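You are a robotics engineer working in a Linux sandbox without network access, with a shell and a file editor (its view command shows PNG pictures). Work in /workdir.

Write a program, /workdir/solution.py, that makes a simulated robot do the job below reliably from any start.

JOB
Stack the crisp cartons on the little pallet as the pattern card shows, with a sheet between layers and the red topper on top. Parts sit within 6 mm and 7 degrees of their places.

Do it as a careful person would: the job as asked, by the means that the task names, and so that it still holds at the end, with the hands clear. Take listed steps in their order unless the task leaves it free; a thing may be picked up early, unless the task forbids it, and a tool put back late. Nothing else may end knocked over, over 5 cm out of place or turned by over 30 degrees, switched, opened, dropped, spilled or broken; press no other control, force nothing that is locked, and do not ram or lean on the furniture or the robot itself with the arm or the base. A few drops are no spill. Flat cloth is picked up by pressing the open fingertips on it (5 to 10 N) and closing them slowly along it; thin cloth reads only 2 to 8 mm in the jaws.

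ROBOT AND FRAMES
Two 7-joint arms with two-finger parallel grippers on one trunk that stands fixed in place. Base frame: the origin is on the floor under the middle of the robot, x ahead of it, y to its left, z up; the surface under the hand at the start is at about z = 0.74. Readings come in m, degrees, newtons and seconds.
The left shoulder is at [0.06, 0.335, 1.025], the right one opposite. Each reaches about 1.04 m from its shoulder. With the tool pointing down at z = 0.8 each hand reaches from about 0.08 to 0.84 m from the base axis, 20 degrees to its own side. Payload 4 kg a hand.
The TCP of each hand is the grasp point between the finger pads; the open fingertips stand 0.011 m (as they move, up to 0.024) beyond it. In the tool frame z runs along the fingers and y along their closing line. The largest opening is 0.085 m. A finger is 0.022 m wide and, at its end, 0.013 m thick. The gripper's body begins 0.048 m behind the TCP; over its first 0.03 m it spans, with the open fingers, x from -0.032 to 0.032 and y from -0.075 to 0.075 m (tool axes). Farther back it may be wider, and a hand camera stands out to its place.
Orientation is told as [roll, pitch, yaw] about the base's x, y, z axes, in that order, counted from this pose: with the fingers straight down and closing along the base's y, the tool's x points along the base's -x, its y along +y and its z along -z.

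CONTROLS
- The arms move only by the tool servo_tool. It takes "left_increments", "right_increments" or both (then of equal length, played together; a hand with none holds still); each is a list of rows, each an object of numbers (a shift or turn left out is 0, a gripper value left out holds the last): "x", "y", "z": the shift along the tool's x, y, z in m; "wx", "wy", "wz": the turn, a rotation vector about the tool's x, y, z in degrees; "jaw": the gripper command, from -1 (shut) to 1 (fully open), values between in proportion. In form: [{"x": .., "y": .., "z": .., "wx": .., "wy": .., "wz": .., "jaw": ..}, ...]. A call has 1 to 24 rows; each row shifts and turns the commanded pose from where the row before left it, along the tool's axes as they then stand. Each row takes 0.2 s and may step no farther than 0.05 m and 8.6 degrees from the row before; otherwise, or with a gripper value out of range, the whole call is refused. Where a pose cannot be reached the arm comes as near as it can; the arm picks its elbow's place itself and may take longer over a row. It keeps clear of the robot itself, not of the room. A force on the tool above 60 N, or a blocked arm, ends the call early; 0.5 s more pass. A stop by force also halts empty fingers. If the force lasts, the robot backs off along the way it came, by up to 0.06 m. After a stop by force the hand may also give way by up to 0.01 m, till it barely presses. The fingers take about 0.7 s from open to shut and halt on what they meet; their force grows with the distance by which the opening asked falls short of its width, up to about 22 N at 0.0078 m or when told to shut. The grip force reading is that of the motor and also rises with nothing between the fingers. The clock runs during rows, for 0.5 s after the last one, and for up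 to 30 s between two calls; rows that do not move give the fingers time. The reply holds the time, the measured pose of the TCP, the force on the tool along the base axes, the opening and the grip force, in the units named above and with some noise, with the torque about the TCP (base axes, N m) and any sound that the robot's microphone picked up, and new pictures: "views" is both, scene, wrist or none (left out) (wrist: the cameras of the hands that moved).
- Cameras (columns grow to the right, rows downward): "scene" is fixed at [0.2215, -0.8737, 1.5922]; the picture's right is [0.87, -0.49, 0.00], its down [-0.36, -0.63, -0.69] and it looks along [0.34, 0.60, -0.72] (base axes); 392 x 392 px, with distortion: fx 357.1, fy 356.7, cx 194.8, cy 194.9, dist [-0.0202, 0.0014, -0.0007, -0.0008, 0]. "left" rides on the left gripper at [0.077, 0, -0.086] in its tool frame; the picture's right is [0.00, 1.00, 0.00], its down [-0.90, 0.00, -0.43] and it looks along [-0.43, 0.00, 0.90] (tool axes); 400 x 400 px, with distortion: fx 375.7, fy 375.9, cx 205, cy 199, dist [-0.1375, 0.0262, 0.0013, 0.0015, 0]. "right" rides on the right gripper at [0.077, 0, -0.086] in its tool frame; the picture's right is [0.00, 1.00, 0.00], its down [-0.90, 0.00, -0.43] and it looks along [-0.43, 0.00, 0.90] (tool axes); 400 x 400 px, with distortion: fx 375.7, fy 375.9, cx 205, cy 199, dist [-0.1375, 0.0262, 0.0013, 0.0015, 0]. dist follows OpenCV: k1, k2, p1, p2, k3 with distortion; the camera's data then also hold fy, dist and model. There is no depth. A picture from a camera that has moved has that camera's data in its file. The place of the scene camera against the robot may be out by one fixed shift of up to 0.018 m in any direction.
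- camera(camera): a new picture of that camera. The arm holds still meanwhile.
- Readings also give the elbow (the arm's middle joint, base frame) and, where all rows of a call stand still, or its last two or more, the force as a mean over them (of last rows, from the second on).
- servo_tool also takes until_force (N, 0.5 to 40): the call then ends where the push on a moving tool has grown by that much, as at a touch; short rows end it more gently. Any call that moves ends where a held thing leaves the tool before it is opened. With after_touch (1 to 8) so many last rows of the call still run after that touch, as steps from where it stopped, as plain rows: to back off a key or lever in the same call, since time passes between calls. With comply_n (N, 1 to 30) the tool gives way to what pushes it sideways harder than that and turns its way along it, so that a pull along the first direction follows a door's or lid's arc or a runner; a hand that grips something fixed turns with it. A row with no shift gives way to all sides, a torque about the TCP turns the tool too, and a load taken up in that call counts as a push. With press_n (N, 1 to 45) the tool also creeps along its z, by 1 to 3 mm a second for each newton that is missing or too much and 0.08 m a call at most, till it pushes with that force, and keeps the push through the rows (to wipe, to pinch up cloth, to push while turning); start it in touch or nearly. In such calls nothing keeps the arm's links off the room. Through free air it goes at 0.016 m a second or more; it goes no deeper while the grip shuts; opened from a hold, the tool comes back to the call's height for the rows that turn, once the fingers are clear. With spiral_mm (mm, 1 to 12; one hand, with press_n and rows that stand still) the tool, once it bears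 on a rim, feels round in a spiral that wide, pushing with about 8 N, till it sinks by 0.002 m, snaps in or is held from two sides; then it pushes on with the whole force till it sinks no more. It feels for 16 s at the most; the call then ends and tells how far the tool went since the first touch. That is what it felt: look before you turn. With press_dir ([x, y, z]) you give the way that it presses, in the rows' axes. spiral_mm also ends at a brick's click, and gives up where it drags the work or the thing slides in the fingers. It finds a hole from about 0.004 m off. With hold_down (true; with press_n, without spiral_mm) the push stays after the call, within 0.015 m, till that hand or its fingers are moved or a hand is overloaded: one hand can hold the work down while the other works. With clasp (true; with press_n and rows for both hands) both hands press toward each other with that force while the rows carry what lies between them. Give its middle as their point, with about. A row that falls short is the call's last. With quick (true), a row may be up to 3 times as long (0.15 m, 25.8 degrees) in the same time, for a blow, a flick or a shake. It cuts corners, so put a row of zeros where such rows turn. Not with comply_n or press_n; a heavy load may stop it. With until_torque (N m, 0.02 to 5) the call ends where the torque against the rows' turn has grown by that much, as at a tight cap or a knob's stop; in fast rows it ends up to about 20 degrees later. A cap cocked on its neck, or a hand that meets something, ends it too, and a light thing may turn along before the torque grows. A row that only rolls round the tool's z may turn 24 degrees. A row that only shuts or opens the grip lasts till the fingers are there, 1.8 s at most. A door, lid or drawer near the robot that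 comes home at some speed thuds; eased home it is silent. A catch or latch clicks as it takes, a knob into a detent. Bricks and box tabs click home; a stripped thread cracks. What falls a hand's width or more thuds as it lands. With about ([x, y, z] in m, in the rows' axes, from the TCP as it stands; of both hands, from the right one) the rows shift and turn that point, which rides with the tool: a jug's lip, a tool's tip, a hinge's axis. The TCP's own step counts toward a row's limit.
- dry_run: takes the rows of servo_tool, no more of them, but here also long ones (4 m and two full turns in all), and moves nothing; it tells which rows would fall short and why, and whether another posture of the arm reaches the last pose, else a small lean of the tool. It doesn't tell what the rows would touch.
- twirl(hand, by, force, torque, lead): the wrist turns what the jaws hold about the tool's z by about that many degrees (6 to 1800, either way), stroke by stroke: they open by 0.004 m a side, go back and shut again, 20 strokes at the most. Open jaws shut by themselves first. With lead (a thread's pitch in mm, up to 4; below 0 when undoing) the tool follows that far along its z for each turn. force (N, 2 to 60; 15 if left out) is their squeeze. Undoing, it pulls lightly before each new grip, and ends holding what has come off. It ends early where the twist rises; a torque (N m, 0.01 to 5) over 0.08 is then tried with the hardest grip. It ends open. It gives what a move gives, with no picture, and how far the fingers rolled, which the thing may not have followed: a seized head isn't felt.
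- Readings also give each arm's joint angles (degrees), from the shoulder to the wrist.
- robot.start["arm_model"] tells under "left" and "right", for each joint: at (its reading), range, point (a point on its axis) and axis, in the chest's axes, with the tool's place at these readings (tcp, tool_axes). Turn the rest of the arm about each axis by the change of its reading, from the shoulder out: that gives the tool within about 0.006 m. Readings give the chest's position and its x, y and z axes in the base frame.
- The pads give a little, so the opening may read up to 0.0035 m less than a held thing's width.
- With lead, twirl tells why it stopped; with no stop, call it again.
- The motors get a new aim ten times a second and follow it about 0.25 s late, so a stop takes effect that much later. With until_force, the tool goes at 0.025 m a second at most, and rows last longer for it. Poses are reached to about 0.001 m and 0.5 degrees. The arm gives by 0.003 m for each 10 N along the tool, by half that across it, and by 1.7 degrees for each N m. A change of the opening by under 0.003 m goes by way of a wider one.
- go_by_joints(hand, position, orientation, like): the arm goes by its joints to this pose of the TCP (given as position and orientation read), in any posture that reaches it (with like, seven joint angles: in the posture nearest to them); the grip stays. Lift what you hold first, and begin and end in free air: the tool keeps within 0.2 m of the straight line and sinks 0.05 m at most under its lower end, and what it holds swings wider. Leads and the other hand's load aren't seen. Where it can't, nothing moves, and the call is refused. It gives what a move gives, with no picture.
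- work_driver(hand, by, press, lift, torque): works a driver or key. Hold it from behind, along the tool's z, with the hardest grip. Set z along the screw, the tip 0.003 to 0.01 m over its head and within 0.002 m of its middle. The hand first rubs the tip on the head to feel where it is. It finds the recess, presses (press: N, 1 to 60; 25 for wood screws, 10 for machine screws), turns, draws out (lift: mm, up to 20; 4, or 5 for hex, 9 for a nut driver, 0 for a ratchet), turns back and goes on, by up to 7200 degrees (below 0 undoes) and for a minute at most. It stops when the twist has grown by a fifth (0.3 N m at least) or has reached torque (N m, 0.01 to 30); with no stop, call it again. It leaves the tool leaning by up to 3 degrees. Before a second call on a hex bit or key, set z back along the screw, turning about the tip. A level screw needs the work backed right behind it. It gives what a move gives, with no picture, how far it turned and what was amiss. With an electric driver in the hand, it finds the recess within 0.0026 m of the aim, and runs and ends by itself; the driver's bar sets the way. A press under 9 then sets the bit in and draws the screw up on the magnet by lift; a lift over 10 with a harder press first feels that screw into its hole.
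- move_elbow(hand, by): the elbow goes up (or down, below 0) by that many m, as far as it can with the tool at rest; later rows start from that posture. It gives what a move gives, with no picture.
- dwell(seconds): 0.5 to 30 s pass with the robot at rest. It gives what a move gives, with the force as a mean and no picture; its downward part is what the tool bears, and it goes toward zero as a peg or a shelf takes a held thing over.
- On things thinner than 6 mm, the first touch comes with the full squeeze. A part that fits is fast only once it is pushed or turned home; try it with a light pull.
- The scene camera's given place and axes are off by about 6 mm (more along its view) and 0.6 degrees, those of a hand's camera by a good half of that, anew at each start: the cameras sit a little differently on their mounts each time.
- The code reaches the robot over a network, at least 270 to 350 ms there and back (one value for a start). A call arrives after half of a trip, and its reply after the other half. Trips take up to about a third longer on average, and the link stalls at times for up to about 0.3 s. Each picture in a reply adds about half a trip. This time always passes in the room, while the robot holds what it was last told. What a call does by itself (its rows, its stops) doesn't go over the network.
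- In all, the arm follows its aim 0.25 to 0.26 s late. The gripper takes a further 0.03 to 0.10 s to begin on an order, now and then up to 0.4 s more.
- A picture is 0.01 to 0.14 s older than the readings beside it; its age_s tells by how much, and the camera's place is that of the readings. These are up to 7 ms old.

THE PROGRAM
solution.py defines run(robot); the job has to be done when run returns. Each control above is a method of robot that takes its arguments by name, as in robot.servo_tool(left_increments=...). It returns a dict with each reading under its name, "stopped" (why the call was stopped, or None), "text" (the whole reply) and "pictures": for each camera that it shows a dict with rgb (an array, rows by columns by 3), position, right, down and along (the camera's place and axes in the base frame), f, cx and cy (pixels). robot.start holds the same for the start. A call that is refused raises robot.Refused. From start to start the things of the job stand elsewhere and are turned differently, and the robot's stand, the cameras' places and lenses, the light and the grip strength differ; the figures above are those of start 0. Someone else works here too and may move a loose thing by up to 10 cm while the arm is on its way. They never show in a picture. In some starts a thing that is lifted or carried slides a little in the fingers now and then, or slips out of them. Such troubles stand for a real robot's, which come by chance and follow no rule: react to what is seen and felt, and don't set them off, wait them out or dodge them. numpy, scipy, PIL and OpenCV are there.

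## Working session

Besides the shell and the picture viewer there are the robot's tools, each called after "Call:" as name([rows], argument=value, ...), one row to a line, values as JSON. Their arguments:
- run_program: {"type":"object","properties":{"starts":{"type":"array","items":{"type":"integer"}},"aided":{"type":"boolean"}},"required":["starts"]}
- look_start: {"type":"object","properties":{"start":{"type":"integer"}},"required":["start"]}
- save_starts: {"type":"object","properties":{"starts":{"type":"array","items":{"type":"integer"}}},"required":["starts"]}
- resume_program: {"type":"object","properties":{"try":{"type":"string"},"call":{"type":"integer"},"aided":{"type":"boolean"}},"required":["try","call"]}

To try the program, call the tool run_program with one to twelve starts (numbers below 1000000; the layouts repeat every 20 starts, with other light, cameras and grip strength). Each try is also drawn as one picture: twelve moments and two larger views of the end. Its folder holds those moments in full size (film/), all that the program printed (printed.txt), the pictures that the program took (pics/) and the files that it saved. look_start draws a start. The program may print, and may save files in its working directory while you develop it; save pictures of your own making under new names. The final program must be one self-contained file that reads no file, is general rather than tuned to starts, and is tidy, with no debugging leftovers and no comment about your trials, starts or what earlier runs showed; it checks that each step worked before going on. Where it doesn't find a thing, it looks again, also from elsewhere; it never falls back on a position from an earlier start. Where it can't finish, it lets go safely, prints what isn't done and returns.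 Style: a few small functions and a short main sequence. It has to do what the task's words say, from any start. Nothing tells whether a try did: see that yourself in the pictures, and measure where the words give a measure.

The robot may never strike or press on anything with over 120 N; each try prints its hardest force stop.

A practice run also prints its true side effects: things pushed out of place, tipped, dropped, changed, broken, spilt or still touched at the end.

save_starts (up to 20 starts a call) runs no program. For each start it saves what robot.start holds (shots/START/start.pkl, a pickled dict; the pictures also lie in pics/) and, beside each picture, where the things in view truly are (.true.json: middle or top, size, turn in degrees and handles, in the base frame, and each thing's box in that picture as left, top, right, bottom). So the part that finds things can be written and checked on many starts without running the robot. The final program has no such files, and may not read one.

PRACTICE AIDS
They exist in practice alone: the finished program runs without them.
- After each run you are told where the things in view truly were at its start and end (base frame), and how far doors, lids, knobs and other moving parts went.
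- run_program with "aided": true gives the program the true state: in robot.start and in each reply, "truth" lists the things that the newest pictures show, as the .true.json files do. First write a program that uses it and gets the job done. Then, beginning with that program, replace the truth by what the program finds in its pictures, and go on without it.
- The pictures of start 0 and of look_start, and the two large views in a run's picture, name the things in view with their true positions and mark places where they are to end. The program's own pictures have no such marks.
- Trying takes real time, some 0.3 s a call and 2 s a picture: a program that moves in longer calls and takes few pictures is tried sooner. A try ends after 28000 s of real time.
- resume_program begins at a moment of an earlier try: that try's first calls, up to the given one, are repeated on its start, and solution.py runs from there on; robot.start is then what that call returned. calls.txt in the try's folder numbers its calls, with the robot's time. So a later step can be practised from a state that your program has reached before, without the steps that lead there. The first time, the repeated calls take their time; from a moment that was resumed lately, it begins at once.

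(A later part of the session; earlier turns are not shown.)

Call:
run_program(starts=[869,872,889,892,860,861,863,866,874,878], aided=true)

```text
start 869: the program ran to its end; ended at 1736 s after 598 calls; force stops 0; side effects: none; picture: runs/042_start869/film.png
truly, at the start (base frame, m): orange crisp carton middle [0.342, 0.074, 0.773], turned -97.0 degrees; orange crisp carton middle [0.415, -0.287, 0.773], turned -90.0 degrees; orange crisp carton middle [0.494, 0.258, 0.773], turned -94.0 degrees; orange crisp carton middle [0.631, 0.091, 0.773], turned -79.0 degrees; tier sheet middle [0.565, -0.13, 0.825], turned -90.0 degrees; green crisp carton middle [0.348, 0.256, 0.773], turned -87.0 degrees; green crisp carton middle [0.5, 0.099, 0.773], turned -93.0 degrees; green crisp carton middle [0.323, -0.487, 0.773], turned -102.0 degrees; green crisp carton middle [0.604, 0.266, 0.773], turned -14.0 degrees; tier sheet middle [0.625, -0.09, 0.825], turned -90.0 degrees; blue crisp carton middle [0.423, 0.08, 0.773], turned -89.0 degrees; blue crisp carton middle [0.318, -0.289, 0.773], turned -96.0 degrees; blue crisp carton middle [0.423, 0.22, 0.773], turned -90.0 degrees; blue crisp carton middle [0.425, -0.473, 0.773], turned -85.0 degrees; display topper middle [0.583, -0.371, 0.775], turned 19.0 degrees; display pallet middle [0.42, -0.11, 0.756], turned -90.0 degrees
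truly, at the end (base frame, m): orange crisp carton middle [0.476, -0.083, 0.805], turned -90.0 degrees; orange crisp carton middle [0.394, -0.055, 0.805], turned -180.0 degrees; orange crisp carton middle [0.448, -0.165, 0.805], turned 0.0 degrees; orange crisp carton middle [0.366, -0.138, 0.805], turned -90.0 degrees; tier sheet middle [0.423, -0.111, 0.839], turned -180.0 degrees; green crisp carton middle [0.366, -0.083, 0.874], turned -90.0 degrees; green crisp carton middle [0.448, -0.055, 0.874], turned 0.0 degrees; green crisp carton middle [0.475, -0.138, 0.874], turned 90.0 degrees; green crisp carton middle [0.392, -0.164, 0.874], turned 0.0 degrees; tier sheet middle [0.588, -0.103, 0.781], turned -91.0 degrees; blue crisp carton middle [0.423, 0.08, 0.773], turned -89.0 degrees; blue crisp carton middle [0.318, -0.289, 0.773], turned -96.0 degrees; blue crisp carton middle [0.423, 0.22, 0.773], turned -90.0 degrees; blue crisp carton middle [0.425, -0.473, 0.773], turned -85.0 degrees; display topper middle [0.605, -0.4, 0.775], turned 27.0 degrees
[104 283s] Mishap: the orange part wasn't gripped as meant
[197 508s]   !! test drop in row 8
[198 512s] Mishap: the sheet part left the fingers
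[387 980s]   !! test drop in row 3
[388 982s]   !! right None thud [0.5134, -0.1595, 1.1109] 0.0001
[388 982s] Mishap: the sheet part left the fingers
[439 1165s] Mishap: the sheet part wasn't gripped as meant
[491 1352s] Mishap: the sheet part wasn't gripped as meant
[545 1544s] Mishap: the sheet part wasn't gripped as meant
[597 1731s] Mishap: the sheet part wasn't gripped as meant
[597 1731s] Not done, because development cap: the levels sheet, blue, topper
[598 1736s] end, real 2245

start 872: the program ran to its end; ended at 887 s after 392 calls; force stops 0; side effects: none; picture: runs/042_start872/film.png
truly, at the start (base frame, m): orange crisp carton middle [0.282, 0.028, 0.773], turned -72.0 degrees; orange crisp carton middle [0.378, -0.361, 0.773], turned -83.0 degrees; orange crisp carton middle [0.44, 0.19, 0.773], turned -91.0 degrees; orange crisp carton middle [0.577, 0.043, 0.773], turned 20.0 degrees; tier sheet middle [0.515, -0.18, 0.825], turned -90.0 degrees; green crisp carton middle [0.27, 0.171, 0.773], turned -85.0 degrees; green crisp carton middle [0.462, 0.005, 0.773], turned -72.0 degrees; green crisp carton middle [0.29, -0.506, 0.773], turned -75.0 degrees; green crisp carton middle [0.567, 0.148, 0.773], turned 7.0 degrees; tier sheet middle [0.575, -0.14, 0.825], turned -90.0 degrees; blue crisp carton middle [0.371, 0.035, 0.773], turned -83.0 degrees; blue crisp carton middle [0.274, -0.361, 0.773], turned -100.0 degrees; blue crisp carton middle [0.36, 0.202, 0.773], turned -101.0 degrees; blue crisp carton middle [0.378, -0.495, 0.773], turned -93.0 degrees; display topper middle [0.543, -0.412, 0.775], turned -122.0 degrees; display pallet middle [0.37, -0.16, 0.756], turned -90.0 degrees
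truly, at the end (base frame, m): orange crisp carton middle [0.344, -0.104, 0.805], turned -180.0 degrees; orange crisp carton middle [0.397, -0.214, 0.805], turned 0.0 degrees; orange crisp carton middle [0.424, -0.132, 0.805], turned -90.0 degrees; orange crisp carton middle [0.317, -0.188, 0.805], turned -89.0 degrees; tier sheet middle [0.363, -0.156, 0.839], turned -127.0 degrees; green crisp carton middle [0.27, 0.171, 0.773], turned -85.0 degrees; green crisp carton middle [0.462, 0.005, 0.773], turned -72.0 degrees; green crisp carton middle [0.29, -0.506, 0.773], turned -75.0 degrees; green crisp carton middle [0.567, 0.148, 0.773], turned 7.0 degrees; tier sheet middle [0.575, -0.14, 0.825], turned -90.0 degrees; blue crisp carton middle [0.371, 0.035, 0.773], turned -83.0 degrees; blue crisp carton middle [0.274, -0.361, 0.773], turned -100.0 degrees; blue crisp carton middle [0.36, 0.202, 0.773], turned -101.0 degrees; blue crisp carton middle [0.378, -0.495, 0.773], turned -93.0 degrees; display topper middle [0.543, -0.412, 0.775], turned -122.0 degrees; leaflet middle [0.787, -0.557, 0.873], turned -90.0 degrees
[173 406s]   !! test drop in row 7
[174 410s] Mishap: the sheet part left the fingers
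[391 882s] Not done, because a sheet part stays out of its place: the levels sheet, green, sheet, blue, topper
[392 886s] end, real 914

start 889: the program ran to its end; ended at 896 s after 378 calls; force stops 0; side effects: none; picture: runs/042_start889/film.png
truly, at the start (base frame, m): orange crisp carton middle [0.342, 0.074, 0.773], turned -97.0 degrees; orange crisp carton middle [0.415, -0.287, 0.773], turned -90.0 degrees; orange crisp carton middle [0.494, 0.258, 0.773], turned -94.0 degrees; orange crisp carton middle [0.631, 0.091, 0.773], turned -79.0 degrees; tier sheet middle [0.565, -0.13, 0.825], turned -90.0 degrees; green crisp carton middle [0.348, 0.256, 0.773], turned -87.0 degrees; green crisp carton middle [0.5, 0.099, 0.773], turned -93.0 degrees; green crisp carton middle [0.323, -0.487, 0.773], turned -102.0 degrees; green crisp carton middle [0.604, 0.266, 0.773], turned -14.0 degrees; tier sheet middle [0.625, -0.09, 0.825], turned -90.0 degrees; blue crisp carton middle [0.423, 0.08, 0.773], turned -89.0 degrees; blue crisp carton middle [0.318, -0.289, 0.773], turned -96.0 degrees; blue crisp carton middle [0.423, 0.22, 0.773], turned -90.0 degrees; blue crisp carton middle [0.425, -0.473, 0.773], turned -85.0 degrees; display topper middle [0.583, -0.371, 0.775], turned 19.0 degrees; display pallet middle [0.42, -0.11, 0.756], turned -90.0 degrees
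truly, at the end (base frame, m): orange crisp carton middle [0.473, -0.083, 0.805], turned -89.0 degrees; orange crisp carton middle [0.392, -0.056, 0.805], turned -180.0 degrees; orange crisp carton middle [0.447, -0.165, 0.805], turned 0.0 degrees; orange crisp carton middle [0.365, -0.138, 0.805], turned 90.0 degrees; tier sheet middle [0.426, -0.114, 0.839], turned -126.0 degrees; green crisp carton middle [0.348, 0.256, 0.773], turned -87.0 degrees; green crisp carton middle [0.5, 0.099, 0.773], turned -93.0 degrees; green crisp carton middle [0.323, -0.487, 0.773], turned -102.0 degrees; green crisp carton middle [0.604, 0.266, 0.773], turned -14.0 degrees; tier sheet middle [0.625, -0.09, 0.825], turned -90.0 degrees; blue crisp carton middle [0.423, 0.08, 0.773], turned -89.0 degrees; blue crisp carton middle [0.318, -0.289, 0.773], turned -96.0 degrees; blue crisp carton middle [0.423, 0.22, 0.773], turned -90.0 degrees; blue crisp carton middle [0.425, -0.473, 0.773], turned -85.0 degrees; display topper middle [0.583, -0.371, 0.775], turned 19.0 degrees
[164 411s]   !! test drop in row 5
[165 414s] Mishap: the sheet part left the fingers
[377 890s] Not done, because a sheet part stays out of its place: the levels sheet, green, sheet, blue, topper
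[378 896s] end, real 895

start 892: the program ran to its end; ended at 1020 s after 431 calls; force stops 0; side effects: none; picture: runs/042_start892/film.png
truly, at the start (base frame, m): orange crisp carton middle [0.282, 0.028, 0.773], turned -72.0 degrees; orange crisp carton middle [0.378, -0.361, 0.773], turned -83.0 degrees; orange crisp carton middle [0.44, 0.19, 0.773], turned -91.0 degrees; orange crisp carton middle [0.577, 0.043, 0.773], turned 20.0 degrees; tier sheet middle [0.515, -0.18, 0.825], turned -90.0 degrees; green crisp carton middle [0.27, 0.171, 0.773], turned -85.0 degrees; green crisp carton middle [0.462, 0.005, 0.773], turned -72.0 degrees; green crisp carton middle [0.29, -0.506, 0.773], turned -75.0 degrees; green crisp carton middle [0.567, 0.148, 0.773], turned 7.0 degrees; tier sheet middle [0.575, -0.14, 0.825], turned -90.0 degrees; blue crisp carton middle [0.371, 0.035, 0.773], turned -83.0 degrees; blue crisp carton middle [0.274, -0.361, 0.773], turned -100.0 degrees; blue crisp carton middle [0.36, 0.202, 0.773], turned -101.0 degrees; blue crisp carton middle [0.378, -0.495, 0.773], turned -93.0 degrees; display topper middle [0.543, -0.412, 0.775], turned -122.0 degrees; pattern card middle [0.767, 0.204, 0.873], turned -88.0 degrees
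truly, at the end (base frame, m): orange crisp carton middle [0.399, -0.215, 0.805], turned 1.0 degrees; orange crisp carton middle [0.343, -0.105, 0.805], turned 0.0 degrees; orange crisp carton middle [0.316, -0.187, 0.805], turned -90.0 degrees; orange crisp carton middle [0.424, -0.133, 0.805], turned -90.0 degrees; tier sheet middle [0.371, -0.159, 0.839], turned -122.0 degrees; green crisp carton middle [0.27, 0.171, 0.773], turned -85.0 degrees; green crisp carton middle [0.462, 0.005, 0.773], turned -72.0 degrees; green crisp carton middle [0.29, -0.506, 0.773], turned -75.0 degrees; green crisp carton middle [0.567, 0.148, 0.773], turned 7.0 degrees; tier sheet middle [0.575, -0.14, 0.825], turned -90.0 degrees; blue crisp carton middle [0.371, 0.035, 0.773], turned -83.0 degrees; blue crisp carton middle [0.274, -0.361, 0.773], turned -100.0 degrees; blue crisp carton middle [0.36, 0.202, 0.773], turned -101.0 degrees; blue crisp carton middle [0.378, -0.495, 0.773], turned -93.0 degrees; display topper middle [0.543, -0.412, 0.775], turned -122.0 degrees
[136 342s] Mishap: the fingers landed on something at the orange part
[212 520s]   !! test drop in row 6
[213 524s] Mishap: the sheet part left the fingers
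[428 1010s] Not done, because a sheet part stays out of its place: the levels sheet, green, sheet, blue, topper
[431 1020s] end, real 1081

start 860: the program ran to its end; ended at 850 s after 367 calls; force stops 0; side effects: none; picture: runs/042_start860/film.png
truly, at the start (base frame, m): orange crisp carton middle [0.377, 0.033, 0.773], turned -95.0 degrees; orange crisp carton middle [0.486, -0.341, 0.773], turned -89.0 degrees; orange crisp carton middle [0.542, 0.16, 0.773], turned -88.0 degrees; orange crisp carton middle [0.683, 0.047, 0.773], turned -87.0 degrees; tier sheet middle [0.615, -0.18, 0.825], turned -90.0 degrees; green crisp carton middle [0.395, 0.206, 0.773], turned -101.0 degrees; green crisp carton middle [0.561, 0.021, 0.773], turned -85.0 degrees; green crisp carton middle [0.373, -0.51, 0.773], turned -92.0 degrees; green crisp carton middle [0.638, 0.196, 0.773], turned -89.0 degrees; tier sheet middle [0.675, -0.14, 0.825], turned -90.0 degrees; blue crisp carton middle [0.466, 0.03, 0.773], turned -110.0 degrees; blue crisp carton middle [0.391, -0.324, 0.773], turned 116.0 degrees; blue crisp carton middle [0.473, 0.17, 0.773], turned -90.0 degrees; blue crisp carton middle [0.474, -0.504, 0.773], turned -91.0 degrees; display topper middle [0.633, -0.383, 0.775], turned -15.0 degrees; display pallet middle [0.47, -0.16, 0.756], turned -90.0 degrees
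truly, at the end (base frame, m): orange crisp carton middle [0.525, -0.133, 0.805], turned -90.0 degrees; orange crisp carton middle [0.416, -0.187, 0.805], turned 90.0 degrees; orange crisp carton middle [0.498, -0.214, 0.805], turned -180.0 degrees; orange crisp carton middle [0.443, -0.106, 0.805], turned -180.0 degrees; tier sheet middle [0.47, -0.159, 0.839], turned -121.0 degrees; green crisp carton middle [0.395, 0.206, 0.773], turned -101.0 degrees; green crisp carton middle [0.561, 0.021, 0.773], turned -85.0 degrees; green crisp carton middle [0.373, -0.51, 0.773], turned -92.0 degrees; green crisp carton middle [0.638, 0.196, 0.773], turned -89.0 degrees; tier sheet middle [0.675, -0.14, 0.825], turned -90.0 degrees; blue crisp carton middle [0.466, 0.03, 0.773], turned -110.0 degrees; blue crisp carton middle [0.391, -0.324, 0.773], turned 116.0 degrees; blue crisp carton middle [0.473, 0.17, 0.773], turned -90.0 degrees; blue crisp carton middle [0.474, -0.504, 0.773], turned -91.0 degrees; display topper middle [0.633, -0.383, 0.775], turned -15.0 degrees
[159 382s]   !! test drop in row 5
[160 385s] Mishap: the sheet part left the fingers
[366 846s] Not done, because a sheet part stays out of its place: the levels sheet, green, sheet, blue, topper
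[367 850s] end, real 914

start 861: the program ran to its end; ended at 1106 s after 451 calls; force stops 0; side effects: none; picture: runs/042_start861/film.png
truly, at the start (base frame, m): orange crisp carton middle [0.287, 0.019, 0.773], turned -98.0 degrees; orange crisp carton middle [0.362, -0.361, 0.773], turned -89.0 degrees; orange crisp carton middle [0.443, 0.213, 0.773], turned -86.0 degrees; orange crisp carton middle [0.534, 0.036, 0.773], turned -87.0 degrees; tier sheet middle [0.515, -0.18, 0.825], turned -90.0 degrees; green crisp carton middle [0.275, 0.214, 0.773], turned -103.0 degrees; green crisp carton middle [0.45, 0.085, 0.773], turned -88.0 degrees; green crisp carton middle [0.291, -0.533, 0.773], turned -77.0 degrees; green crisp carton middle [0.526, 0.203, 0.773], turned -99.0 degrees; tier sheet middle [0.575, -0.14, 0.825], turned -90.0 degrees; blue crisp carton middle [0.364, 0.045, 0.773], turned -89.0 degrees; blue crisp carton middle [0.284, -0.358, 0.773], turned -101.0 degrees; blue crisp carton middle [0.366, 0.182, 0.773], turned -84.0 degrees; display topper middle [0.548, -0.433, 0.775], turned -98.0 degrees; pattern card middle [0.742, 0.21, 0.873], turned -74.0 degrees; display pallet middle [0.37, -0.16, 0.756], turned -90.0 degrees
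truly, at the end (base frame, m): orange crisp carton middle [0.398, -0.214, 0.805], turned -180.0 degrees; orange crisp carton middle [0.315, -0.187, 0.805], turned 90.0 degrees; orange crisp carton middle [0.343, -0.104, 0.805], turned 0.0 degrees; orange crisp carton middle [0.424, -0.132, 0.805], turned -90.0 degrees; tier sheet middle [0.37, -0.161, 0.839], turned -180.0 degrees; green crisp carton middle [0.342, -0.215, 0.874], turned 180.0 degrees; green crisp carton middle [0.396, -0.105, 0.874], turned 180.0 degrees; green crisp carton middle [0.424, -0.187, 0.874], turned 90.0 degrees; green crisp carton middle [0.315, -0.132, 0.874], turned -90.0 degrees; tier sheet middle [0.369, -0.159, 0.908], turned -90.0 degrees; blue crisp carton middle [0.364, 0.045, 0.773], turned -89.0 degrees; blue crisp carton middle [0.284, -0.358, 0.773], turned -101.0 degrees; blue crisp carton middle [0.366, 0.182, 0.773], turned -84.0 degrees; blue crisp carton middle [0.384, -0.534, 0.773], turned -95.0 degrees; display topper middle [0.548, -0.433, 0.775], turned -98.0 degrees
[164 399s]   !! test drop in row 0
[165 401s]   !! right None thud [0.4897, -0.2012, 1.0876] 0.0
[165 401s] Mishap: the sheet part left the fingers
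[360 855s]   !! test drop in row 4
[361 858s] Mishap: the sheet part left the fingers
[450 1101s] Not done, because development stop: the levels blue, topper
[451 1106s] end, real 1456

start 863: the program ran to its end; ended at 866 s after 376 calls; force stops 0; side effects: none; picture: runs/042_start863/film.png
truly, at the start (base frame, m): orange crisp carton middle [0.326, -0.032, 0.773], turned -56.0 degrees; orange crisp carton middle [0.416, -0.4, 0.773], turned -82.0 degrees; orange crisp carton middle [0.496, 0.183, 0.773], turned -92.0 degrees; orange crisp carton middle [0.62, -0.018, 0.773], turned -83.0 degrees; tier sheet middle [0.565, -0.23, 0.825], turned -90.0 degrees; green crisp carton middle [0.511, 0.024, 0.773], turned -77.0 degrees; green crisp carton middle [0.347, -0.543, 0.773], turned -95.0 degrees; green crisp carton middle [0.611, 0.161, 0.773], turned -110.0 degrees; tier sheet middle [0.625, -0.19, 0.825], turned -90.0 degrees; blue crisp carton middle [0.427, -0.013, 0.773], turned -83.0 degrees; blue crisp carton middle [0.325, -0.386, 0.773], turned -86.0 degrees; blue crisp carton middle [0.425, 0.124, 0.773], turned -93.0 degrees; blue crisp carton middle [0.426, -0.579, 0.773], turned -84.0 degrees; display topper middle [0.563, -0.489, 0.775], turned -91.0 degrees; display pallet middle [0.42, -0.21, 0.756], turned -90.0 degrees; pattern card middle [0.831, 0.104, 0.873], turned -90.0 degrees
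truly, at the end (base frame, m): orange crisp carton middle [0.392, -0.154, 0.805], turned 0.0 degrees; orange crisp carton middle [0.473, -0.182, 0.805], turned 91.0 degrees; orange crisp carton middle [0.366, -0.238, 0.805], turned -90.0 degrees; orange crisp carton middle [0.446, -0.264, 0.805], turned -180.0 degrees; tier sheet middle [0.428, -0.214, 0.839], turned -126.0 degrees; green crisp carton middle [0.343, 0.103, 0.773], turned -104.0 degrees; green crisp carton middle [0.511, 0.024, 0.773], turned -77.0 degrees; green crisp carton middle [0.347, -0.543, 0.773], turned -95.0 degrees; green crisp carton middle [0.611, 0.161, 0.773], turned -110.0 degrees; tier sheet middle [0.625, -0.19, 0.825], turned -90.0 degrees; blue crisp carton middle [0.427, -0.013, 0.773], turned -83.0 degrees; blue crisp carton middle [0.325, -0.386, 0.773], turned -86.0 degrees; blue crisp carton middle [0.425, 0.124, 0.773], turned -93.0 degrees; blue crisp carton middle [0.426, -0.579, 0.773], turned -84.0 degrees; display topper middle [0.563, -0.489, 0.775], turned -91.0 degrees; blue taster pack middle [0.42, 0.83, 0.756], turned 1.0 degrees
[163 392s]   !! test drop in row 5
[164 395s] Mishap: the sheet part left the fingers
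[373 855s] Not done, because a sheet part stays out of its place: the levels sheet, green, sheet, blue, topper
[376 866s] end, real 853

start 866: the program ran to its end; ended at 2036 s after 655 calls; force stops 0; side effects: none; picture: runs/042_start866/film.png
truly, at the start (base frame, m): orange crisp carton middle [0.321, -0.008, 0.773], turned -87.0 degrees; orange crisp carton middle [0.436, -0.401, 0.773], turned -92.0 degrees; orange crisp carton middle [0.517, 0.167, 0.773], turned -89.0 degrees; orange crisp carton middle [0.618, -0.002, 0.773], turned -91.0 degrees; tier sheet middle [0.565, -0.23, 0.825], turned -90.0 degrees; green crisp carton middle [0.356, 0.138, 0.773], turned -91.0 degrees; green crisp carton middle [0.54, -0.022, 0.773], turned -78.0 degrees; green crisp carton middle [0.33, -0.53, 0.773], turned -77.0 degrees; green crisp carton middle [0.632, 0.145, 0.773], turned -75.0 degrees; tier sheet middle [0.625, -0.19, 0.825], turned -90.0 degrees; blue crisp carton middle [0.448, -0.032, 0.773], turned -97.0 degrees; blue crisp carton middle [0.325, -0.386, 0.773], turned -51.0 degrees; blue crisp carton middle [0.448, 0.137, 0.773], turned -89.0 degrees; blue crisp carton middle [0.422, -0.55, 0.773], turned -82.0 degrees; display topper middle [0.579, -0.516, 0.775], turned -89.0 degrees; display pallet middle [0.42, -0.21, 0.756], turned -90.0 degrees
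truly, at the end (base frame, m): orange crisp carton middle [0.392, -0.155, 0.805], turned 180.0 degrees; orange crisp carton middle [0.475, -0.182, 0.805], turned 90.0 degrees; orange crisp carton middle [0.448, -0.265, 0.805], turned -179.0 degrees; orange crisp carton middle [0.366, -0.238, 0.805], turned -90.0 degrees; tier sheet middle [0.538, -0.374, 0.754], turned 97.0 degrees; green crisp carton middle [0.448, -0.155, 0.874], turned 180.0 degrees; green crisp carton middle [0.475, -0.237, 0.874], turned -90.0 degrees; green crisp carton middle [0.393, -0.265, 0.874], turned 0.0 degrees; green crisp carton middle [0.365, -0.183, 0.874], turned -90.0 degrees; tier sheet middle [0.421, -0.211, 0.839], turned -180.0 degrees; blue crisp carton middle [0.448, -0.032, 0.773], turned -97.0 degrees; blue crisp carton middle [0.325, -0.386, 0.773], turned -51.0 degrees; blue crisp carton middle [0.448, 0.137, 0.773], turned -89.0 degrees; blue crisp carton middle [0.422, -0.55, 0.773], turned -82.0 degrees; display topper middle [0.579, -0.52, 0.775], turned -89.0 degrees; blue taster pack middle [0.42, 0.83, 0.756], turned 1.0 degrees
[154 372s]   !! test drop in row 6
[155 377s] Mishap: the sheet part left the fingers
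[396 1021s] Mishap: a sheet part wasn't found
[480 1305s] Mishap: a sheet part wasn't found
[544 1607s] Mishap: the sheet part isn't where it was
[580 1746s] Mishap: the sheet part isn't where it was
[618 1892s] Mishap: the sheet part isn't where it was
[654 2031s] Mishap: the sheet part isn't where it was
[654 2031s] Not done, because development cap: the levels sheet, blue, topper
[655 2036s] end, real 2570

start 874: the program ran to its end; ended at 1515 s after 553 calls; force stops 0; side effects: none; picture: runs/042_start874/film.png
truly, at the start (base frame, m): orange crisp carton middle [0.32, -0.01, 0.773], turned -97.0 degrees; orange crisp carton middle [0.419, -0.412, 0.773], turned 83.0 degrees; orange crisp carton middle [0.506, 0.123, 0.773], turned -82.0 degrees; orange crisp carton middle [0.617, -0.006, 0.773], turned -71.0 degrees; tier sheet middle [0.565, -0.23, 0.825], turned -90.0 degrees; green crisp carton middle [0.344, 0.139, 0.773], turned -89.0 degrees; green crisp carton middle [0.532, -0.048, 0.773], turned -94.0 degrees; green crisp carton middle [0.634, 0.14, 0.773], turned -100.0 degrees; tier sheet middle [0.625, -0.19, 0.825], turned -90.0 degrees; blue crisp carton middle [0.432, -0.019, 0.773], turned -89.0 degrees; blue crisp carton middle [0.323, -0.383, 0.773], turned -84.0 degrees; blue crisp carton middle [0.431, 0.166, 0.773], turned -91.0 degrees; blue crisp carton middle [0.423, -0.54, 0.773], turned -90.0 degrees; display topper middle [0.565, -0.482, 0.775], turned -90.0 degrees; display pallet middle [0.42, -0.21, 0.756], turned -90.0 degrees; pattern card middle [0.808, 0.102, 0.873], turned -85.0 degrees
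truly, at the end (base frame, m): orange crisp carton middle [0.474, -0.182, 0.805], turned -90.0 degrees; orange crisp carton middle [0.393, -0.155, 0.805], turned -180.0 degrees; orange crisp carton middle [0.447, -0.264, 0.805], turned -180.0 degrees; orange crisp carton middle [0.366, -0.237, 0.805], turned -90.0 degrees; tier sheet middle [0.421, -0.211, 0.839], turned 90.0 degrees; green crisp carton middle [0.447, -0.155, 0.874], turned 180.0 degrees; green crisp carton middle [0.393, -0.264, 0.874], turned -180.0 degrees; green crisp carton middle [0.472, -0.236, 0.874], turned 93.0 degrees; green crisp carton middle [0.365, -0.182, 0.874], turned -89.0 degrees; tier sheet middle [0.586, -0.176, 0.781], turned -88.0 degrees; blue crisp carton middle [0.432, -0.019, 0.773], turned -89.0 degrees; blue crisp carton middle [0.323, -0.383, 0.773], turned -84.0 degrees; blue crisp carton middle [0.431, 0.166, 0.773], turned -91.0 degrees; blue crisp carton middle [0.423, -0.54, 0.773], turned -90.0 degrees; display topper middle [0.567, -0.488, 0.775], turned -88.0 degrees
[154 361s]   !! test drop in row 7
[155 365s] Mishap: the sheet part left the fingers
[350 827s]   !! right stopped in row 7 (right hand): the held thing left the tool; the commanded pose is now the measured one None [0.5628, -0.2389, 1
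[350 827s] Mishap: the sheet part left the fingers
[350 827s]   !! test drop in row 6
[351 831s] Mishap: the hand doesn't reach its way
[394 961s] Mishap: the sheet part wasn't gripped as meant
[446 1141s] Mishap: the sheet part wasn't gripped as meant
[500 1327s] Mishap: the sheet part wasn't gripped as meant
[552 1510s] Mishap: the sheet part wasn't gripped as meant
[552 1510s] Not done, because development cap: the levels sheet, blue, topper
[553 1515s] end, real 2087

start 878: the program ran to its end; ended at 1257 s after 499 calls; force stops 0; side effects: none; picture: runs/042_start878/film.png
truly, at the start (base frame, m): orange crisp carton middle [0.397, 0.039, 0.773], turned -92.0 degrees; orange crisp carton middle [0.485, -0.346, 0.773], turned -94.0 degrees; orange crisp carton middle [0.556, 0.196, 0.773], turned -93.0 degrees; orange crisp carton middle [0.667, 0.032, 0.773], turned -88.0 degrees; tier sheet middle [0.615, -0.18, 0.825], turned -90.0 degrees; green crisp carton middle [0.375, 0.213, 0.773], turned -96.0 degrees; green crisp carton middle [0.57, 0.017, 0.773], turned -109.0 degrees; green crisp carton middle [0.629, 0.155, 0.773], turned -94.0 degrees; tier sheet middle [0.675, -0.14, 0.825], turned -90.0 degrees; blue crisp carton middle [0.475, 0.018, 0.773], turned -96.0 degrees; blue crisp carton middle [0.396, -0.326, 0.773], turned -70.0 degrees; blue crisp carton middle [0.459, 0.196, 0.773], turned -102.0 degrees; blue crisp carton middle [0.486, -0.477, 0.773], turned -90.0 degrees; display topper middle [0.62, -0.407, 0.775], turned -87.0 degrees; display pallet middle [0.47, -0.16, 0.756], turned -90.0 degrees
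truly, at the end (base frame, m): orange crisp carton middle [0.525, -0.131, 0.805], turned -90.0 degrees; orange crisp carton middle [0.498, -0.214, 0.805], turned 0.0 degrees; orange crisp carton middle [0.415, -0.187, 0.805], turned -90.0 degrees; orange crisp carton middle [0.443, -0.106, 0.805], turned 180.0 degrees; tier sheet middle [0.472, -0.16, 0.839], turned -180.0 degrees; green crisp carton middle [0.444, -0.214, 0.874], turned 180.0 degrees; green crisp carton middle [0.498, -0.104, 0.874], turned 0.0 degrees; green crisp carton middle [0.525, -0.186, 0.874], turned 90.0 degrees; green crisp carton middle [0.416, -0.133, 0.874], turned -90.0 degrees; tier sheet middle [0.471, -0.159, 0.908], turned -180.0 degrees; blue crisp carton middle [0.475, 0.018, 0.773], turned -96.0 degrees; blue crisp carton middle [0.396, -0.326, 0.773], turned -70.0 degrees; blue crisp carton middle [0.459, 0.196, 0.773], turned -102.0 degrees; blue crisp carton middle [0.486, -0.477, 0.773], turned -90.0 degrees; display topper middle [0.62, -0.407, 0.775], turned -87.0 degrees
[161 392s]   !! test drop in row 3
[162 395s]   !! right None thud [0.5619, -0.2094, 1.0507] 0.0002
[162 395s] Mishap: the sheet part left the fingers
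[330 820s] Mishap: the green part wasn't gripped as meant
[409 1010s]   !! test drop in row 1
[410 1013s]   !! right None thud [0.5803, -0.2054, 1.1113] 0.0
[410 1013s] Mishap: the sheet part left the fingers
[498 1252s] Not done, because development stop: the levels blue, topper
[499 1257s] end, real 1711
```

```bash
cd /workdir; for s in 872 889 892 860 863; do echo == $s; awk '/test drop/{f=1} f' runs/042_start$s/full.txt | cut -c1-230 | sed 's/ g[0-9].* t/ t/' | grep -v "locate orange\|LEVEL" | head -12; done
```

```text
== 872
[173 406s]   !! test drop in row 7
[174 410s] Mishap: the sheet part left the fingers
[203 489s] update: missing {} t542,-411,740/58 s338,-148,839/55 
[219 546s]    locate sheet resting 0.98 moved [  4.6 -21.6   0. ] [ 0.   0.  -1.9] err [ -0.9  -0.    0.5   0.1 180. ]
[231 572s]    locate sheet resting 0.99 moved [ 1.2 -0.6  0. ] [0.  0.  0.1] err [ -0.7   0.6   0.5   0.2 180. ]
[244 599s]    locate sheet resting 0.98 moved [ 0.7 -1.1  0. ] [ 0.   0.  -0.2] err [ -0.4   0.5   0.5   0.  180. ]
[259 628s]    locate sheet resting 0.98 moved [ 0.1 -0.1  0. ] [0. 0. 0.] err [ -0.3   0.6   0.5   0.  180. ]
[274 657s]    locate sheet resting 1.00 moved [ 0.1 -0.2  0. ] [ 0.  0. -0.] err [ -0.1  -0.5   0.5   0.  180. ]
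[287 684s]    locate sheet resting 0.99 moved [ 0.3 -0.1  0. ] [0. 0. 0.] err [  0.1  -0.3   0.5   0.  180. ]
[302 712s]    locate sheet resting 1.00 moved [0.  0.1 0. ] [0. 0. 0.] err [  0.1  -0.2   0.5   0.  180. ]
[317 740s]    locate sheet resting 0.98 moved [ 1.1 -0.4  0. ] [ 0.   0.  -0.3] err [  0.1   0.4   0.5  -0.3 180. ]
[332 769s]    locate sheet resting 0.99 moved [0.2 0.  0. ] [0. 0. 0.] err [  0.1   0.6   0.5  -0.3 180. ]
== 889
[164 411s]   !! test drop in row 5
[165 414s] Mishap: the sheet part left the fingers
[194 494s] update: missing {} t582,-371,739/18 s445,-103,839/55 
[210 550s]    locate sheet resting 1.00 moved [-19.2  10.5   0. ] [ 0.   0.  -1.5] err [ -0.7  -0.6   0.5   0.2 180. ]
[225 581s]    locate sheet resting 1.00 moved [-0.1 -0.1  0. ] [0. 0. 0.] err [ -0.7  -0.7   0.5   0.2 180. ]
[238 608s]    locate sheet resting 1.00 moved [-0.1  0.4  0. ] [0. 0. 0.] err [ -0.1  -0.5   0.5   0.2 180. ]
[253 637s]    locate sheet resting 1.00 moved [0.2 0.  0. ] [0. 0. 0.] err [  0.   -0.4   0.5   0.3 180. ]
[268 667s]    locate sheet resting 1.00 moved [-0.4  0.   0. ] [ 0.  0. -0.] err [ -0.2  -0.7   0.5   0.3 180. ]
[280 693s]    locate sheet resting 1.00 moved [-0.5  0.2  0. ] [ 0.   0.  -0.2] err [ -0.6   0.    0.5   0.1 180. ]
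[294 721s]    locate sheet resting 0.99 moved [ 0.3 -0.1  0. ] [0. 0. 0.] err [ -0.4   0.2   0.5   0.1 180. ]
[309 751s]    locate sheet resting 1.00 moved [-0.3  0.1  0. ] [0. 0. 0.] err [ -0.6   0.1   0.5   0.1 180. ]
[324 780s]    locate sheet resting 1.00 moved [0.2 0.2 0. ] [ 0.  0. -0.] err [ -0.6   0.3   0.5   0.1 180. ]
== 892
[212 520s]   !! test drop in row 6
[213 524s] Mishap: the sheet part left the fingers
[242 601s] update: missing {} t543,-412,740/58 s353,-154,839/61 
[258 666s]    locate sheet resting 0.99 moved [ 6.  -6.5 -0. ] [-0.   0.  -0.5] err [ -0.4  -0.6   0.7   0.1 180. ]
[273 696s]    locate sheet resting 1.00 moved [ 0.5 -0.2 -0. ] [-0.  0. -0.] err [ -0.   -0.3   0.7   0.1 180. ]
[285 721s]    locate sheet resting 0.99 moved [ 0.2 -0.3 -0. ] [ 0.  -0.   0.1] err [  0.3  -0.3   0.7   0.2 180. ]
[300 750s]    locate sheet resting 0.98 moved [ -8.4 -11.    0. ] [-0.   0.  -2.7] err [ -0.1  -0.    0.7   0.5 180. ]
[316 782s]    locate sheet resting 0.99 moved [ 1.   1.6 -0. ] [-0.   0.  -0.3] err [  0.   -0.3   0.7   0.2 180. ]
[329 809s]    locate sheet resting 0.99 moved [0.2 0.4 0. ] [ 0. -0.  0.] err [ -0.2   0.1   0.7   0.3 180. ]
[344 838s]    locate sheet resting 0.98 moved [ 2.7 -1.9 -0. ] [-0.   0.  -0.3] err [ -0.2  -0.6   0.7   0.  180. ]
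[357 865s]    locate sheet resting 0.98 moved [ 1.   1.8 -0. ] [-0.   0.  -0.2] err [ -0.2  -0.8   0.7  -0.2 180. ]
[371 893s]    locate sheet resting 0.99 moved [ 1.7 -1.  -0. ] [-0.   0.  -0.3] err [ -0.4   0.2   0.7  -0.4 180. ]
== 860
[159 382s]   !! test drop in row 5
[160 385s] Mishap: the sheet part left the fingers
[189 467s] update: missing {} t633,-382,740/165 s467,-168,839/67 
[203 515s]    locate sheet resting 0.99 moved [6.5 8.3 0. ] [ 0.   0.  -1.5] err [ -0.   -0.6   0.5   0.3 180. ]
[218 544s]    locate sheet resting 0.95 moved [ 9.8 -7.4  0. ] [ 0.   0.  -1.7] err [  0.6   0.4   0.5  -0.4 180. ]
[231 571s]    locate sheet resting 0.94 moved [-4.5 -6.2  0. ] [ 0.   0.  -0.7] err [  0.3  -0.3   0.5  -0.1 180. ]
[243 597s]    locate sheet resting 0.94 moved [-7.3  5.6  0. ] [ 0.   0.  -0.9] err [  0.1  -0.4   0.5   0.  180. ]
[258 628s]    locate sheet resting 0.91 moved [1.8 3.  0. ] [ 0.   0.  -0.3] err [  0.2  -0.4   0.5  -0.3 180. ]
[272 655s]    locate sheet resting 0.94 moved [ 5.7 -3.8  0. ] [ 0.   0.  -0.9] err [  0.3  -0.1   0.5  -0.2 180. ]
[286 683s]    locate sheet resting 0.94 moved [-5.4  3.9  0. ] [ 0.   0.  -1.1] err [  0.3   0.    0.5  -0.2 180. ]
[300 710s]    locate sheet resting 0.98 moved [ 4.1 -2.8  0. ] [ 0.   0.  -0.6] err [ -0.3  -0.7   0.5   0.2 180. ]
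[312 737s]    locate sheet resting 0.97 moved [-2.1 -3.4  0. ] [ 0.   0.  -0.3] err [  0.6  -0.3   0.5  -0.1 180. ]
== 863
[163 392s]   !! test drop in row 5
[164 395s] Mishap: the sheet part left the fingers
[193 473s] update: missing {} t562,-488,740/89 s462,-201,839/53 
[210 528s]    locate sheet resting 0.96 moved [-28.9  18.7   0. ] [0.  0.  1.1] err [ -0.4   0.6   0.5   0.2 180. ]
[224 557s]    locate sheet resting 0.97 moved [-1.1  1.   0. ] [0. 0. 0.] err [  0.2   0.3   0.5   0.2 180. ]
[237 583s]    locate sheet resting 0.97 moved [-0.1 -0.2  0. ] [ 0.  0. -0.] err [  0.2   0.1   0.5   0.1 180. ]
[250 610s]    locate sheet resting 0.97 moved [-0.1  0.7  0. ] [ 0.   0.  -0.1] err [ -0.4   0.4   0.5   0.1 180. ]
[263 636s]    locate sheet resting 0.98 moved [0.1 0.1 0. ] [ 0.  0. -0.] err [ -0.4   0.6   0.5   0.1 180. ]
[278 665s]    locate sheet resting 0.96 moved [ 0. -0.  0.] [0. 0. 0.] err [ -0.4   0.6   0.5   0.1 180. ]
[291 692s]    locate sheet resting 0.97 moved [-0.  -0.1  0. ] [0. 0. 0.] err [ -0.3   0.5   0.5   0.1 180. ]
[304 718s]    locate sheet resting 0.97 moved [-0.5  0.7  0. ] [ 0.   0.  -0.1] err [ -0.2   0.6   0.5   0.  180. ]
[319 747s]    locate sheet resting 1.00 moved [0.2 0.  0. ] [ 0.  0. -0.] err [ -0.1   0.7   0.5   0.  180. ]
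```

```bash
cd /workdir; for s in 869 874 866 861 878; do echo == $s; awk '/test drop/{f=1} f' runs/042_start$s/full.txt | grep "sheet\|update\|held\|!!" | grep -v "planned\|LEVEL"| sed 's/ [gb][0-9][0-9,/-]*//g' | cut -c1-210 | head -26; done
```

```text
== 869
[197 508s]   !! test drop in row 8
[198 512s] Mishap: the sheet part left the fingers
[227 589s] update: missing {} s625,-89,825/90T89 t583,-370,739/18 s529,-214,799/39T47 
[233 639s] pick sheet right cost 8.8 [ 529.5 -214.7  799.3] -> [ 420.5 -124.6  878.9] lay_sheet grip 6.5 20.0 0.03 [  22.5    0.  -140.6] [ -65.     0.  -179.9] 0.085
[235 674s]    locate sheet resting 0.87 moved [-0.3  0.3 -0.3] [0.  0.1 0.1] err [-0.   0.5  0.3  0.5 47. ]
[242 685s]    sits sheet True err [-3.1 -0.6  0.5  1.3 66. ]
[242 685s]    held 0.0033 38.6
[257 717s]    locate sheet resting 0.92 moved [ 0.2 -3.2  0. ] [0. 0. 1.] err [  0.7  -0.8   0.5   0.1 180. ]
[270 744s]    locate sheet resting 0.94 moved [23.8 -0.6  0. ] [ 0.   0.  -0.5] err [  0.8   0.1   0.5   0.5 180. ]
[276 762s]    locate sheet resting 0.95 moved [-0.   0.2  0. ] [0. 0. 0.] err [  0.6   0.1   0.5   0.5 180. ]
[283 777s]    held 0.0488 9.6
[309 825s]    held 0.0488 9.1
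[332 869s]    held 0.0491 9.0
[355 910s]    held 0.0492 9.2
[376 957s] pick sheet right cost 7.7 [625.4 -89.9 825. ] -> [ 420.5 -124.6  947.9] lay_sheet grip 0.0 0 0 [  0.    0.  -89.8] [ -65.     0.  -179.9] 0.028
[379 966s]    locate sheet resting 1.00 moved [ 0.1  0.  -0.4] [ 0.  -0.2 -0. ] err [ 0.   0.2  0.   0.  90. ]
[386 977s]    sits sheet True err [-0.3  0.2 -0.1  0.3 90. ]
[386 977s]    held 0.0026 38.3
[387 980s]   !! test drop in row 3
[388 982s]   !! right None thud [0.5134, -0.1595, 1.1109] 0.0001
[388 982s] Mishap: the sheet part left the fingers
[417 1060s] update: missing {} t606,-400,739/26 s587,-156,781/87 
[423 1108s] pick sheet right cost 13.7 [ 587.4 -156.4  781.9] -> [ 420.5 -124.6  947.9] lay_sheet grip 7.0 -40.0 -0.03 [-50.1   0.1 177. ] [ -65.     0.  -179.9] 0.085
[425 1143s]    locate sheet resting 0.88 moved [-0.7  0.5  0. ] [-0.   0.  -0.1] err [-0.1 -1.   0.9 -0.1  0. ]
[439 1165s] Mishap: the sheet part wasn't gripped as meant
[467 1241s] update: missing {} t606,-400,739/26 s589,-116,781/88 
== 874
[154 361s]   !! test drop in row 7
[155 365s] Mishap: the sheet part left the fingers
[184 440s] update: missing {} s629,-189,825/90T89 t564,-481,740/90 s531,-311,800/-62T48 
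[190 488s] pick sheet right cost 8.1 [ 531.  -312.   800.5] -> [ 420.  -223.9  878.9] lay_sheet grip 5.9 20.0 0.03 [  21.3    0.2 -153.1] [ -65.     0.  -179.9] 0.085
[192 524s]    locate sheet resting 0.86 moved [ 0.3 -0.7  0.3] [-0.  0.  0.] err [-0.4  0.4  0.5  0.2 48. ]
[201 537s]    sits sheet True err [-2.5 -0.   1.   2.4 68. ]
[201 537s]    held 0.0034 30.4
[214 566s]    locate sheet resting 0.96 moved [ 3.6 -3.3  0. ] [ 0.  0. -3.] err [  0.4   0.4   0.5   0.1 180. ]
[229 595s]    locate sheet resting 0.92 moved [20.4  3.5  0. ] [0.  0.  2.9] err [ -0.1   0.9   0.5  -0.  180. ]
[235 612s]    locate sheet resting 0.92 moved [ 0.1 -0.1  0. ] [0.  0.  0.1] err [  0.    1.    0.5   0.  180. ]
[244 628s]    held 0.0495 8.1
[269 669s]    held 0.0491 8.5
[294 715s]    held 0.0492 8.2
[323 770s]    held 0.0493 7.7
[341 807s] pick sheet right cost 7.4 [ 629.1 -189.3  825. ] -> [ 420.  -223.9  947.9] lay_sheet grip 0.0 0 0 [  0.   0. -90.] [ -65.     0.  -179.9] 0.028
[344 816s]    locate sheet resting 1.00 moved [-1.   0.   0.4] [0. 0. 0.] err [ 2.5 -0.3  0.   0.  88. ]
[349 824s]    sits sheet True err [ 0.9 -0.2  0.  -0.1 89. ]
[349 824s]    held 0.0027 31.0
[350 827s]   !! right stopped in row 7 (right hand): the held thing left the tool; the commanded pose is now the measured one None [0.5628, -0.2389, 1.0661] 0.0
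[350 827s] Mishap: the sheet part left the fingers
[350 827s]   !! test drop in row 6
[380 905s] update: missing {} t567,-487,740/92 s563,-191,826/0T36 
[380 905s] pick sheet right cost 13.4 [ 563.5 -191.2  826.6] -> [ 420.  -223.9  947.9] lay_sheet grip 4.5 -20.0 -0.03 [-52.6 -33.1 149.8] [-67.1  10.3 157.2] 0.085
[383 945s]    locate sheet resting 1.00 moved [-0.6  0.4 -0.5] [-0.1  0.   0.1] err [ -0.3   1.2  -0.4   0.2 143. ]
[394 961s] Mishap: the sheet part wasn't gripped as meant
[422 1034s] update: missing {} t567,-487,740/92 s586,-169,781/2 
== 866
[154 372s]   !! test drop in row 6
[155 377s] Mishap: the sheet part left the fingers
[184 456s] update: missing {'sheet': 1} s629,-189,825/90T89 t579,-519,740/90 
[212 564s] update: missing {'sheet': 1} s629,-189,825/90T89 t579,-520,740/90 
[240 673s] update: missing {'sheet': 1} s629,-189,825/90T89 t579,-519,740/90 
[240 673s] pick sheet right cost 7.4 [ 629.5 -189.7  825. ] -> [ 420.3 -224.5  878.9] lay_sheet grip 0.0 0 0 [  0.    0.  -89.9] [ -65.     0.  -179.9] 0.028
[243 714s]    locate sheet resting 1.00 moved [ 0.1 -0.  -0.1] [0. 0. 0.] err [ 2.4  0.3  0.   0.1 88. ]
[252 728s]    sits sheet True err [ 0.7  0.3  0.   0.  89. ]
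[252 728s]    held 0.0032 24.5
[266 760s]    locate sheet resting 0.90 moved [-0.6  0.3  0. ] [0.  0.  0.7] err [-0.  -0.5  0.5 -0.2  0. ]
[279 788s]    locate sheet resting 0.91 moved [24.8 -1.3  0. ] [ 0.   0.  -0.7] err [-0.1  0.3  0.5  0.1  0. ]
[285 805s]    locate sheet resting 0.91 moved [0.3 0.1 0. ] [0. 0. 0.] err [-0.2  0.6  0.5  0.2  0. ]
[295 826s]    held 0.0493 7.6
[316 866s]    held 0.0494 8.4
[344 919s]    held 0.0493 8.0
[375 980s]    held 0.0491 8.3
[396 1021s] Mishap: a sheet part wasn't found
[424 1101s] update: missing {'sheet': 1} t579,-519,740/90 
[452 1199s] update: missing {'sheet': 1} t579,-519,740/90 
[480 1305s] update: missing {'sheet': 1} t579,-519,740/90 
[480 1305s] Mishap: a sheet part wasn't found
[508 1415s] update: missing {'sheet': 1} t579,-519,740/90 
[536 1523s] update: missing {} t579,-519,740/90 s544,-369,758/-83T15 
[542 1572s] pick sheet right cost 13.7 [ 544.8 -369.9  758.3] -> [ 420.3 -224.5  947.9] lay_sheet grip 9.508333333333333 -55.0 -0.029 [-28.2 -14.   96.1] [ -65.     0.  -179.9] 0.085
[544 1607s]    locate sheet resting 0.75 moved [ 6.5 -2.6  1.3] [-4.2 -1.3 16. ] err [  5.2  -2.8   4.3  15.6 172. ]
[544 1607s] Mishap: the sheet part isn't where it was
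== 861
[164 399s]   !! test drop in row 0
[165 401s]   !! right None thud [0.4897, -0.2012, 1.0876] 0.0
[165 401s] Mishap: the sheet part left the fingers
[194 482s] update: missing {} s574,-139,825/90T89 t547,-433,739/81 s463,-195,811/0T64 
[194 482s] pick sheet right cost 6.0 [ 463.7 -195.8  811.7] -> [ 369.6 -174.2  878.9] lay_sheet grip 4.5 20.0 0.03 [  5.5   0.1 -89.9] [ -65.     0.  -179.9] 0.085
[197 523s]    locate sheet resting 1.00 moved [ 0.1 -0.3  0.2] [-0.1  0.   0.1] err [ -0.2  -0.   -0.3   0.4 116. ]
[206 538s]    sits sheet True err [-0.5  0.   0.   1.3 96. ]
[206 538s]    held 0.0026 32.5
[219 568s]    locate sheet resting 0.97 moved [ 0.2 -0.4  0. ] [0.  0.  0.9] err [ 0.  -0.4  0.5 -0.   0. ]
[231 595s]    locate sheet resting 0.95 moved [24.1 -0.4  0. ] [ 0.   0.  -0.9] err [0.  0.7 0.5 0.1 0. ]
[237 613s]    locate sheet resting 0.94 moved [-0.1 -0.1  0. ] [ 0.  0. -0.] err [0.1 0.6 0.5 0.  0. ]
[246 631s]    held 0.0488 11.6
[273 678s]    held 0.0493 8.6
[301 731s]    held 0.0494 7.4
[328 789s]    held 0.0491 8.1
[349 832s] pick sheet right cost 7.3 [ 574.6 -139.7  825. ] -> [ 369.6 -174.2  947.9] lay_sheet grip 0.0 0 0 [  0.    0.  -89.9] [ -65.     0.  -179.9] 0.028
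[352 841s]    locate sheet resting 1.00 moved [-0.2  0.   0.4] [ 0. -0. -0.] err [-0.   0.1  0.   0.  90. ]
[359 852s]    sits sheet True err [ 0.3 -0.9  0.  -0.1 90. ]
[359 852s]    held 0.0026 32.4
[360 855s]   !! test drop in row 4
[361 858s] Mishap: the sheet part left the fingers
[390 940s] update: missing {} t547,-433,739/81 s367,-176,908/71 
[404 997s]    locate sheet resting 0.96 moved [21.1 14.   0. ] [ 0.   0.  10.2] err [ -0.4   0.4   0.5   0.1 180. ]
[416 1024s]    locate sheet resting 0.99 moved [  4.6 -10.9   0. ] [0.  0.  5.4] err [  0.    0.4   0.5   0.5 180. ]
[431 1054s]    locate sheet resting 1.00 moved [-10.1  -1.6   0. ] [0.  0.  2.4] err [  0.1   0.2   0.5  -0.1 180. ]
[444 1083s]    locate sheet resting 1.00 moved [-0.1  3.9  0. ] [ 0.   0.  -0.1] err [  0.2   0.1   0.5  -0.2 180. ]
== 878
[161 392s]   !! test drop in row 3
[162 395s]   !! right None thud [0.5619, -0.2094, 1.0507] 0.0002
[162 395s] Mishap: the sheet part left the fingers
[191 473s] update: missing {} s678,-139,825/90T89 t619,-407,740/92 s623,-185,803/-89T51 
[197 522s] pick sheet right cost 10.7 [ 623.  -185.7  803.3] -> [ 469.9 -174.2  878.9] lay_sheet grip 7.25 -20.0 -0.03 [-18.1   0.1 -89.9] [ -65.     0.  -179.9] 0.085
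[200 560s]    locate sheet resting 1.00 moved [-0.5 -0.2  0.3] [ 0.  -0.2 -0.2] err [-0.3  0.8  0.3 -0.2 52. ]
[208 573s]    sits sheet True err [-0.1  0.8  0.1 -0.1 72. ]
[208 573s]    held 0.0028 35.8
[223 604s]    locate sheet resting 0.96 moved [-6.4 -0.4  0. ] [0.  0.  3.7] err [ 0.3  0.   0.5 -0.2  0. ]
[237 635s]    locate sheet resting 0.97 moved [30.8 -4.3  0. ] [ 0.   0.  -3.7] err [ 0.6 -0.   0.5  0.1  0. ]
[243 652s]    locate sheet resting 0.96 moved [-0.4  0.1  0. ] [0. 0. 0.] err [ 0.5 -0.4  0.5  0.2  0. ]
[252 670s]    held 0.0488 12.4
[276 712s]    held 0.0493 9.7
[298 759s]    held 0.0487 11.0
[360 900s] update: missing {} s678,-139,825/90T89 t619,-406,740/92 
[372 934s]    held 0.0488 11.4
[396 985s] pick sheet right cost 8.5 [ 678.5 -139.5  825. ] -> [ 469.9 -174.2  947.9] lay_sheet grip 0.0 0 0 [  0.   0. -90.] [ -65.    -0.  -179.9] 0.028
[399 994s]    locate sheet resting 1.00 moved [-0.2  0.  -0.1] [0.  0.1 0. ] err [ 1.4  0.3  0.   0.1 89. ]
[408 1008s]    sits sheet True err [ 0.9  0.3  0.   0.1 89. ]
[408 1008s]    held 0.0028 35.4
[409 1010s]   !! test drop in row 1
[410 1013s]   !! right None thud [0.5803, -0.2054, 1.1113] 0.0
[410 1013s] Mishap: the sheet part left the fingers
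[439 1092s] update: missing {} t619,-407,740/92 s572,-198,816/-1T75 
[439 1092s] pick sheet right cost 9.6 [ 572.4 -198.4  816.7] -> [ 469.9 -174.2  947.9] lay_sheet grip 8.1 20.0 0.03 [ -5.5   0.2 -92.2] [ -65.     0.  -179.9] 0.085
[442 1132s]    locate sheet resting 1.00 moved [-0.  -0.3 -0.1] [ 0.1 -0.  -0. ] err [ -0.7   0.3  -0.3   0.4 105. ]
```

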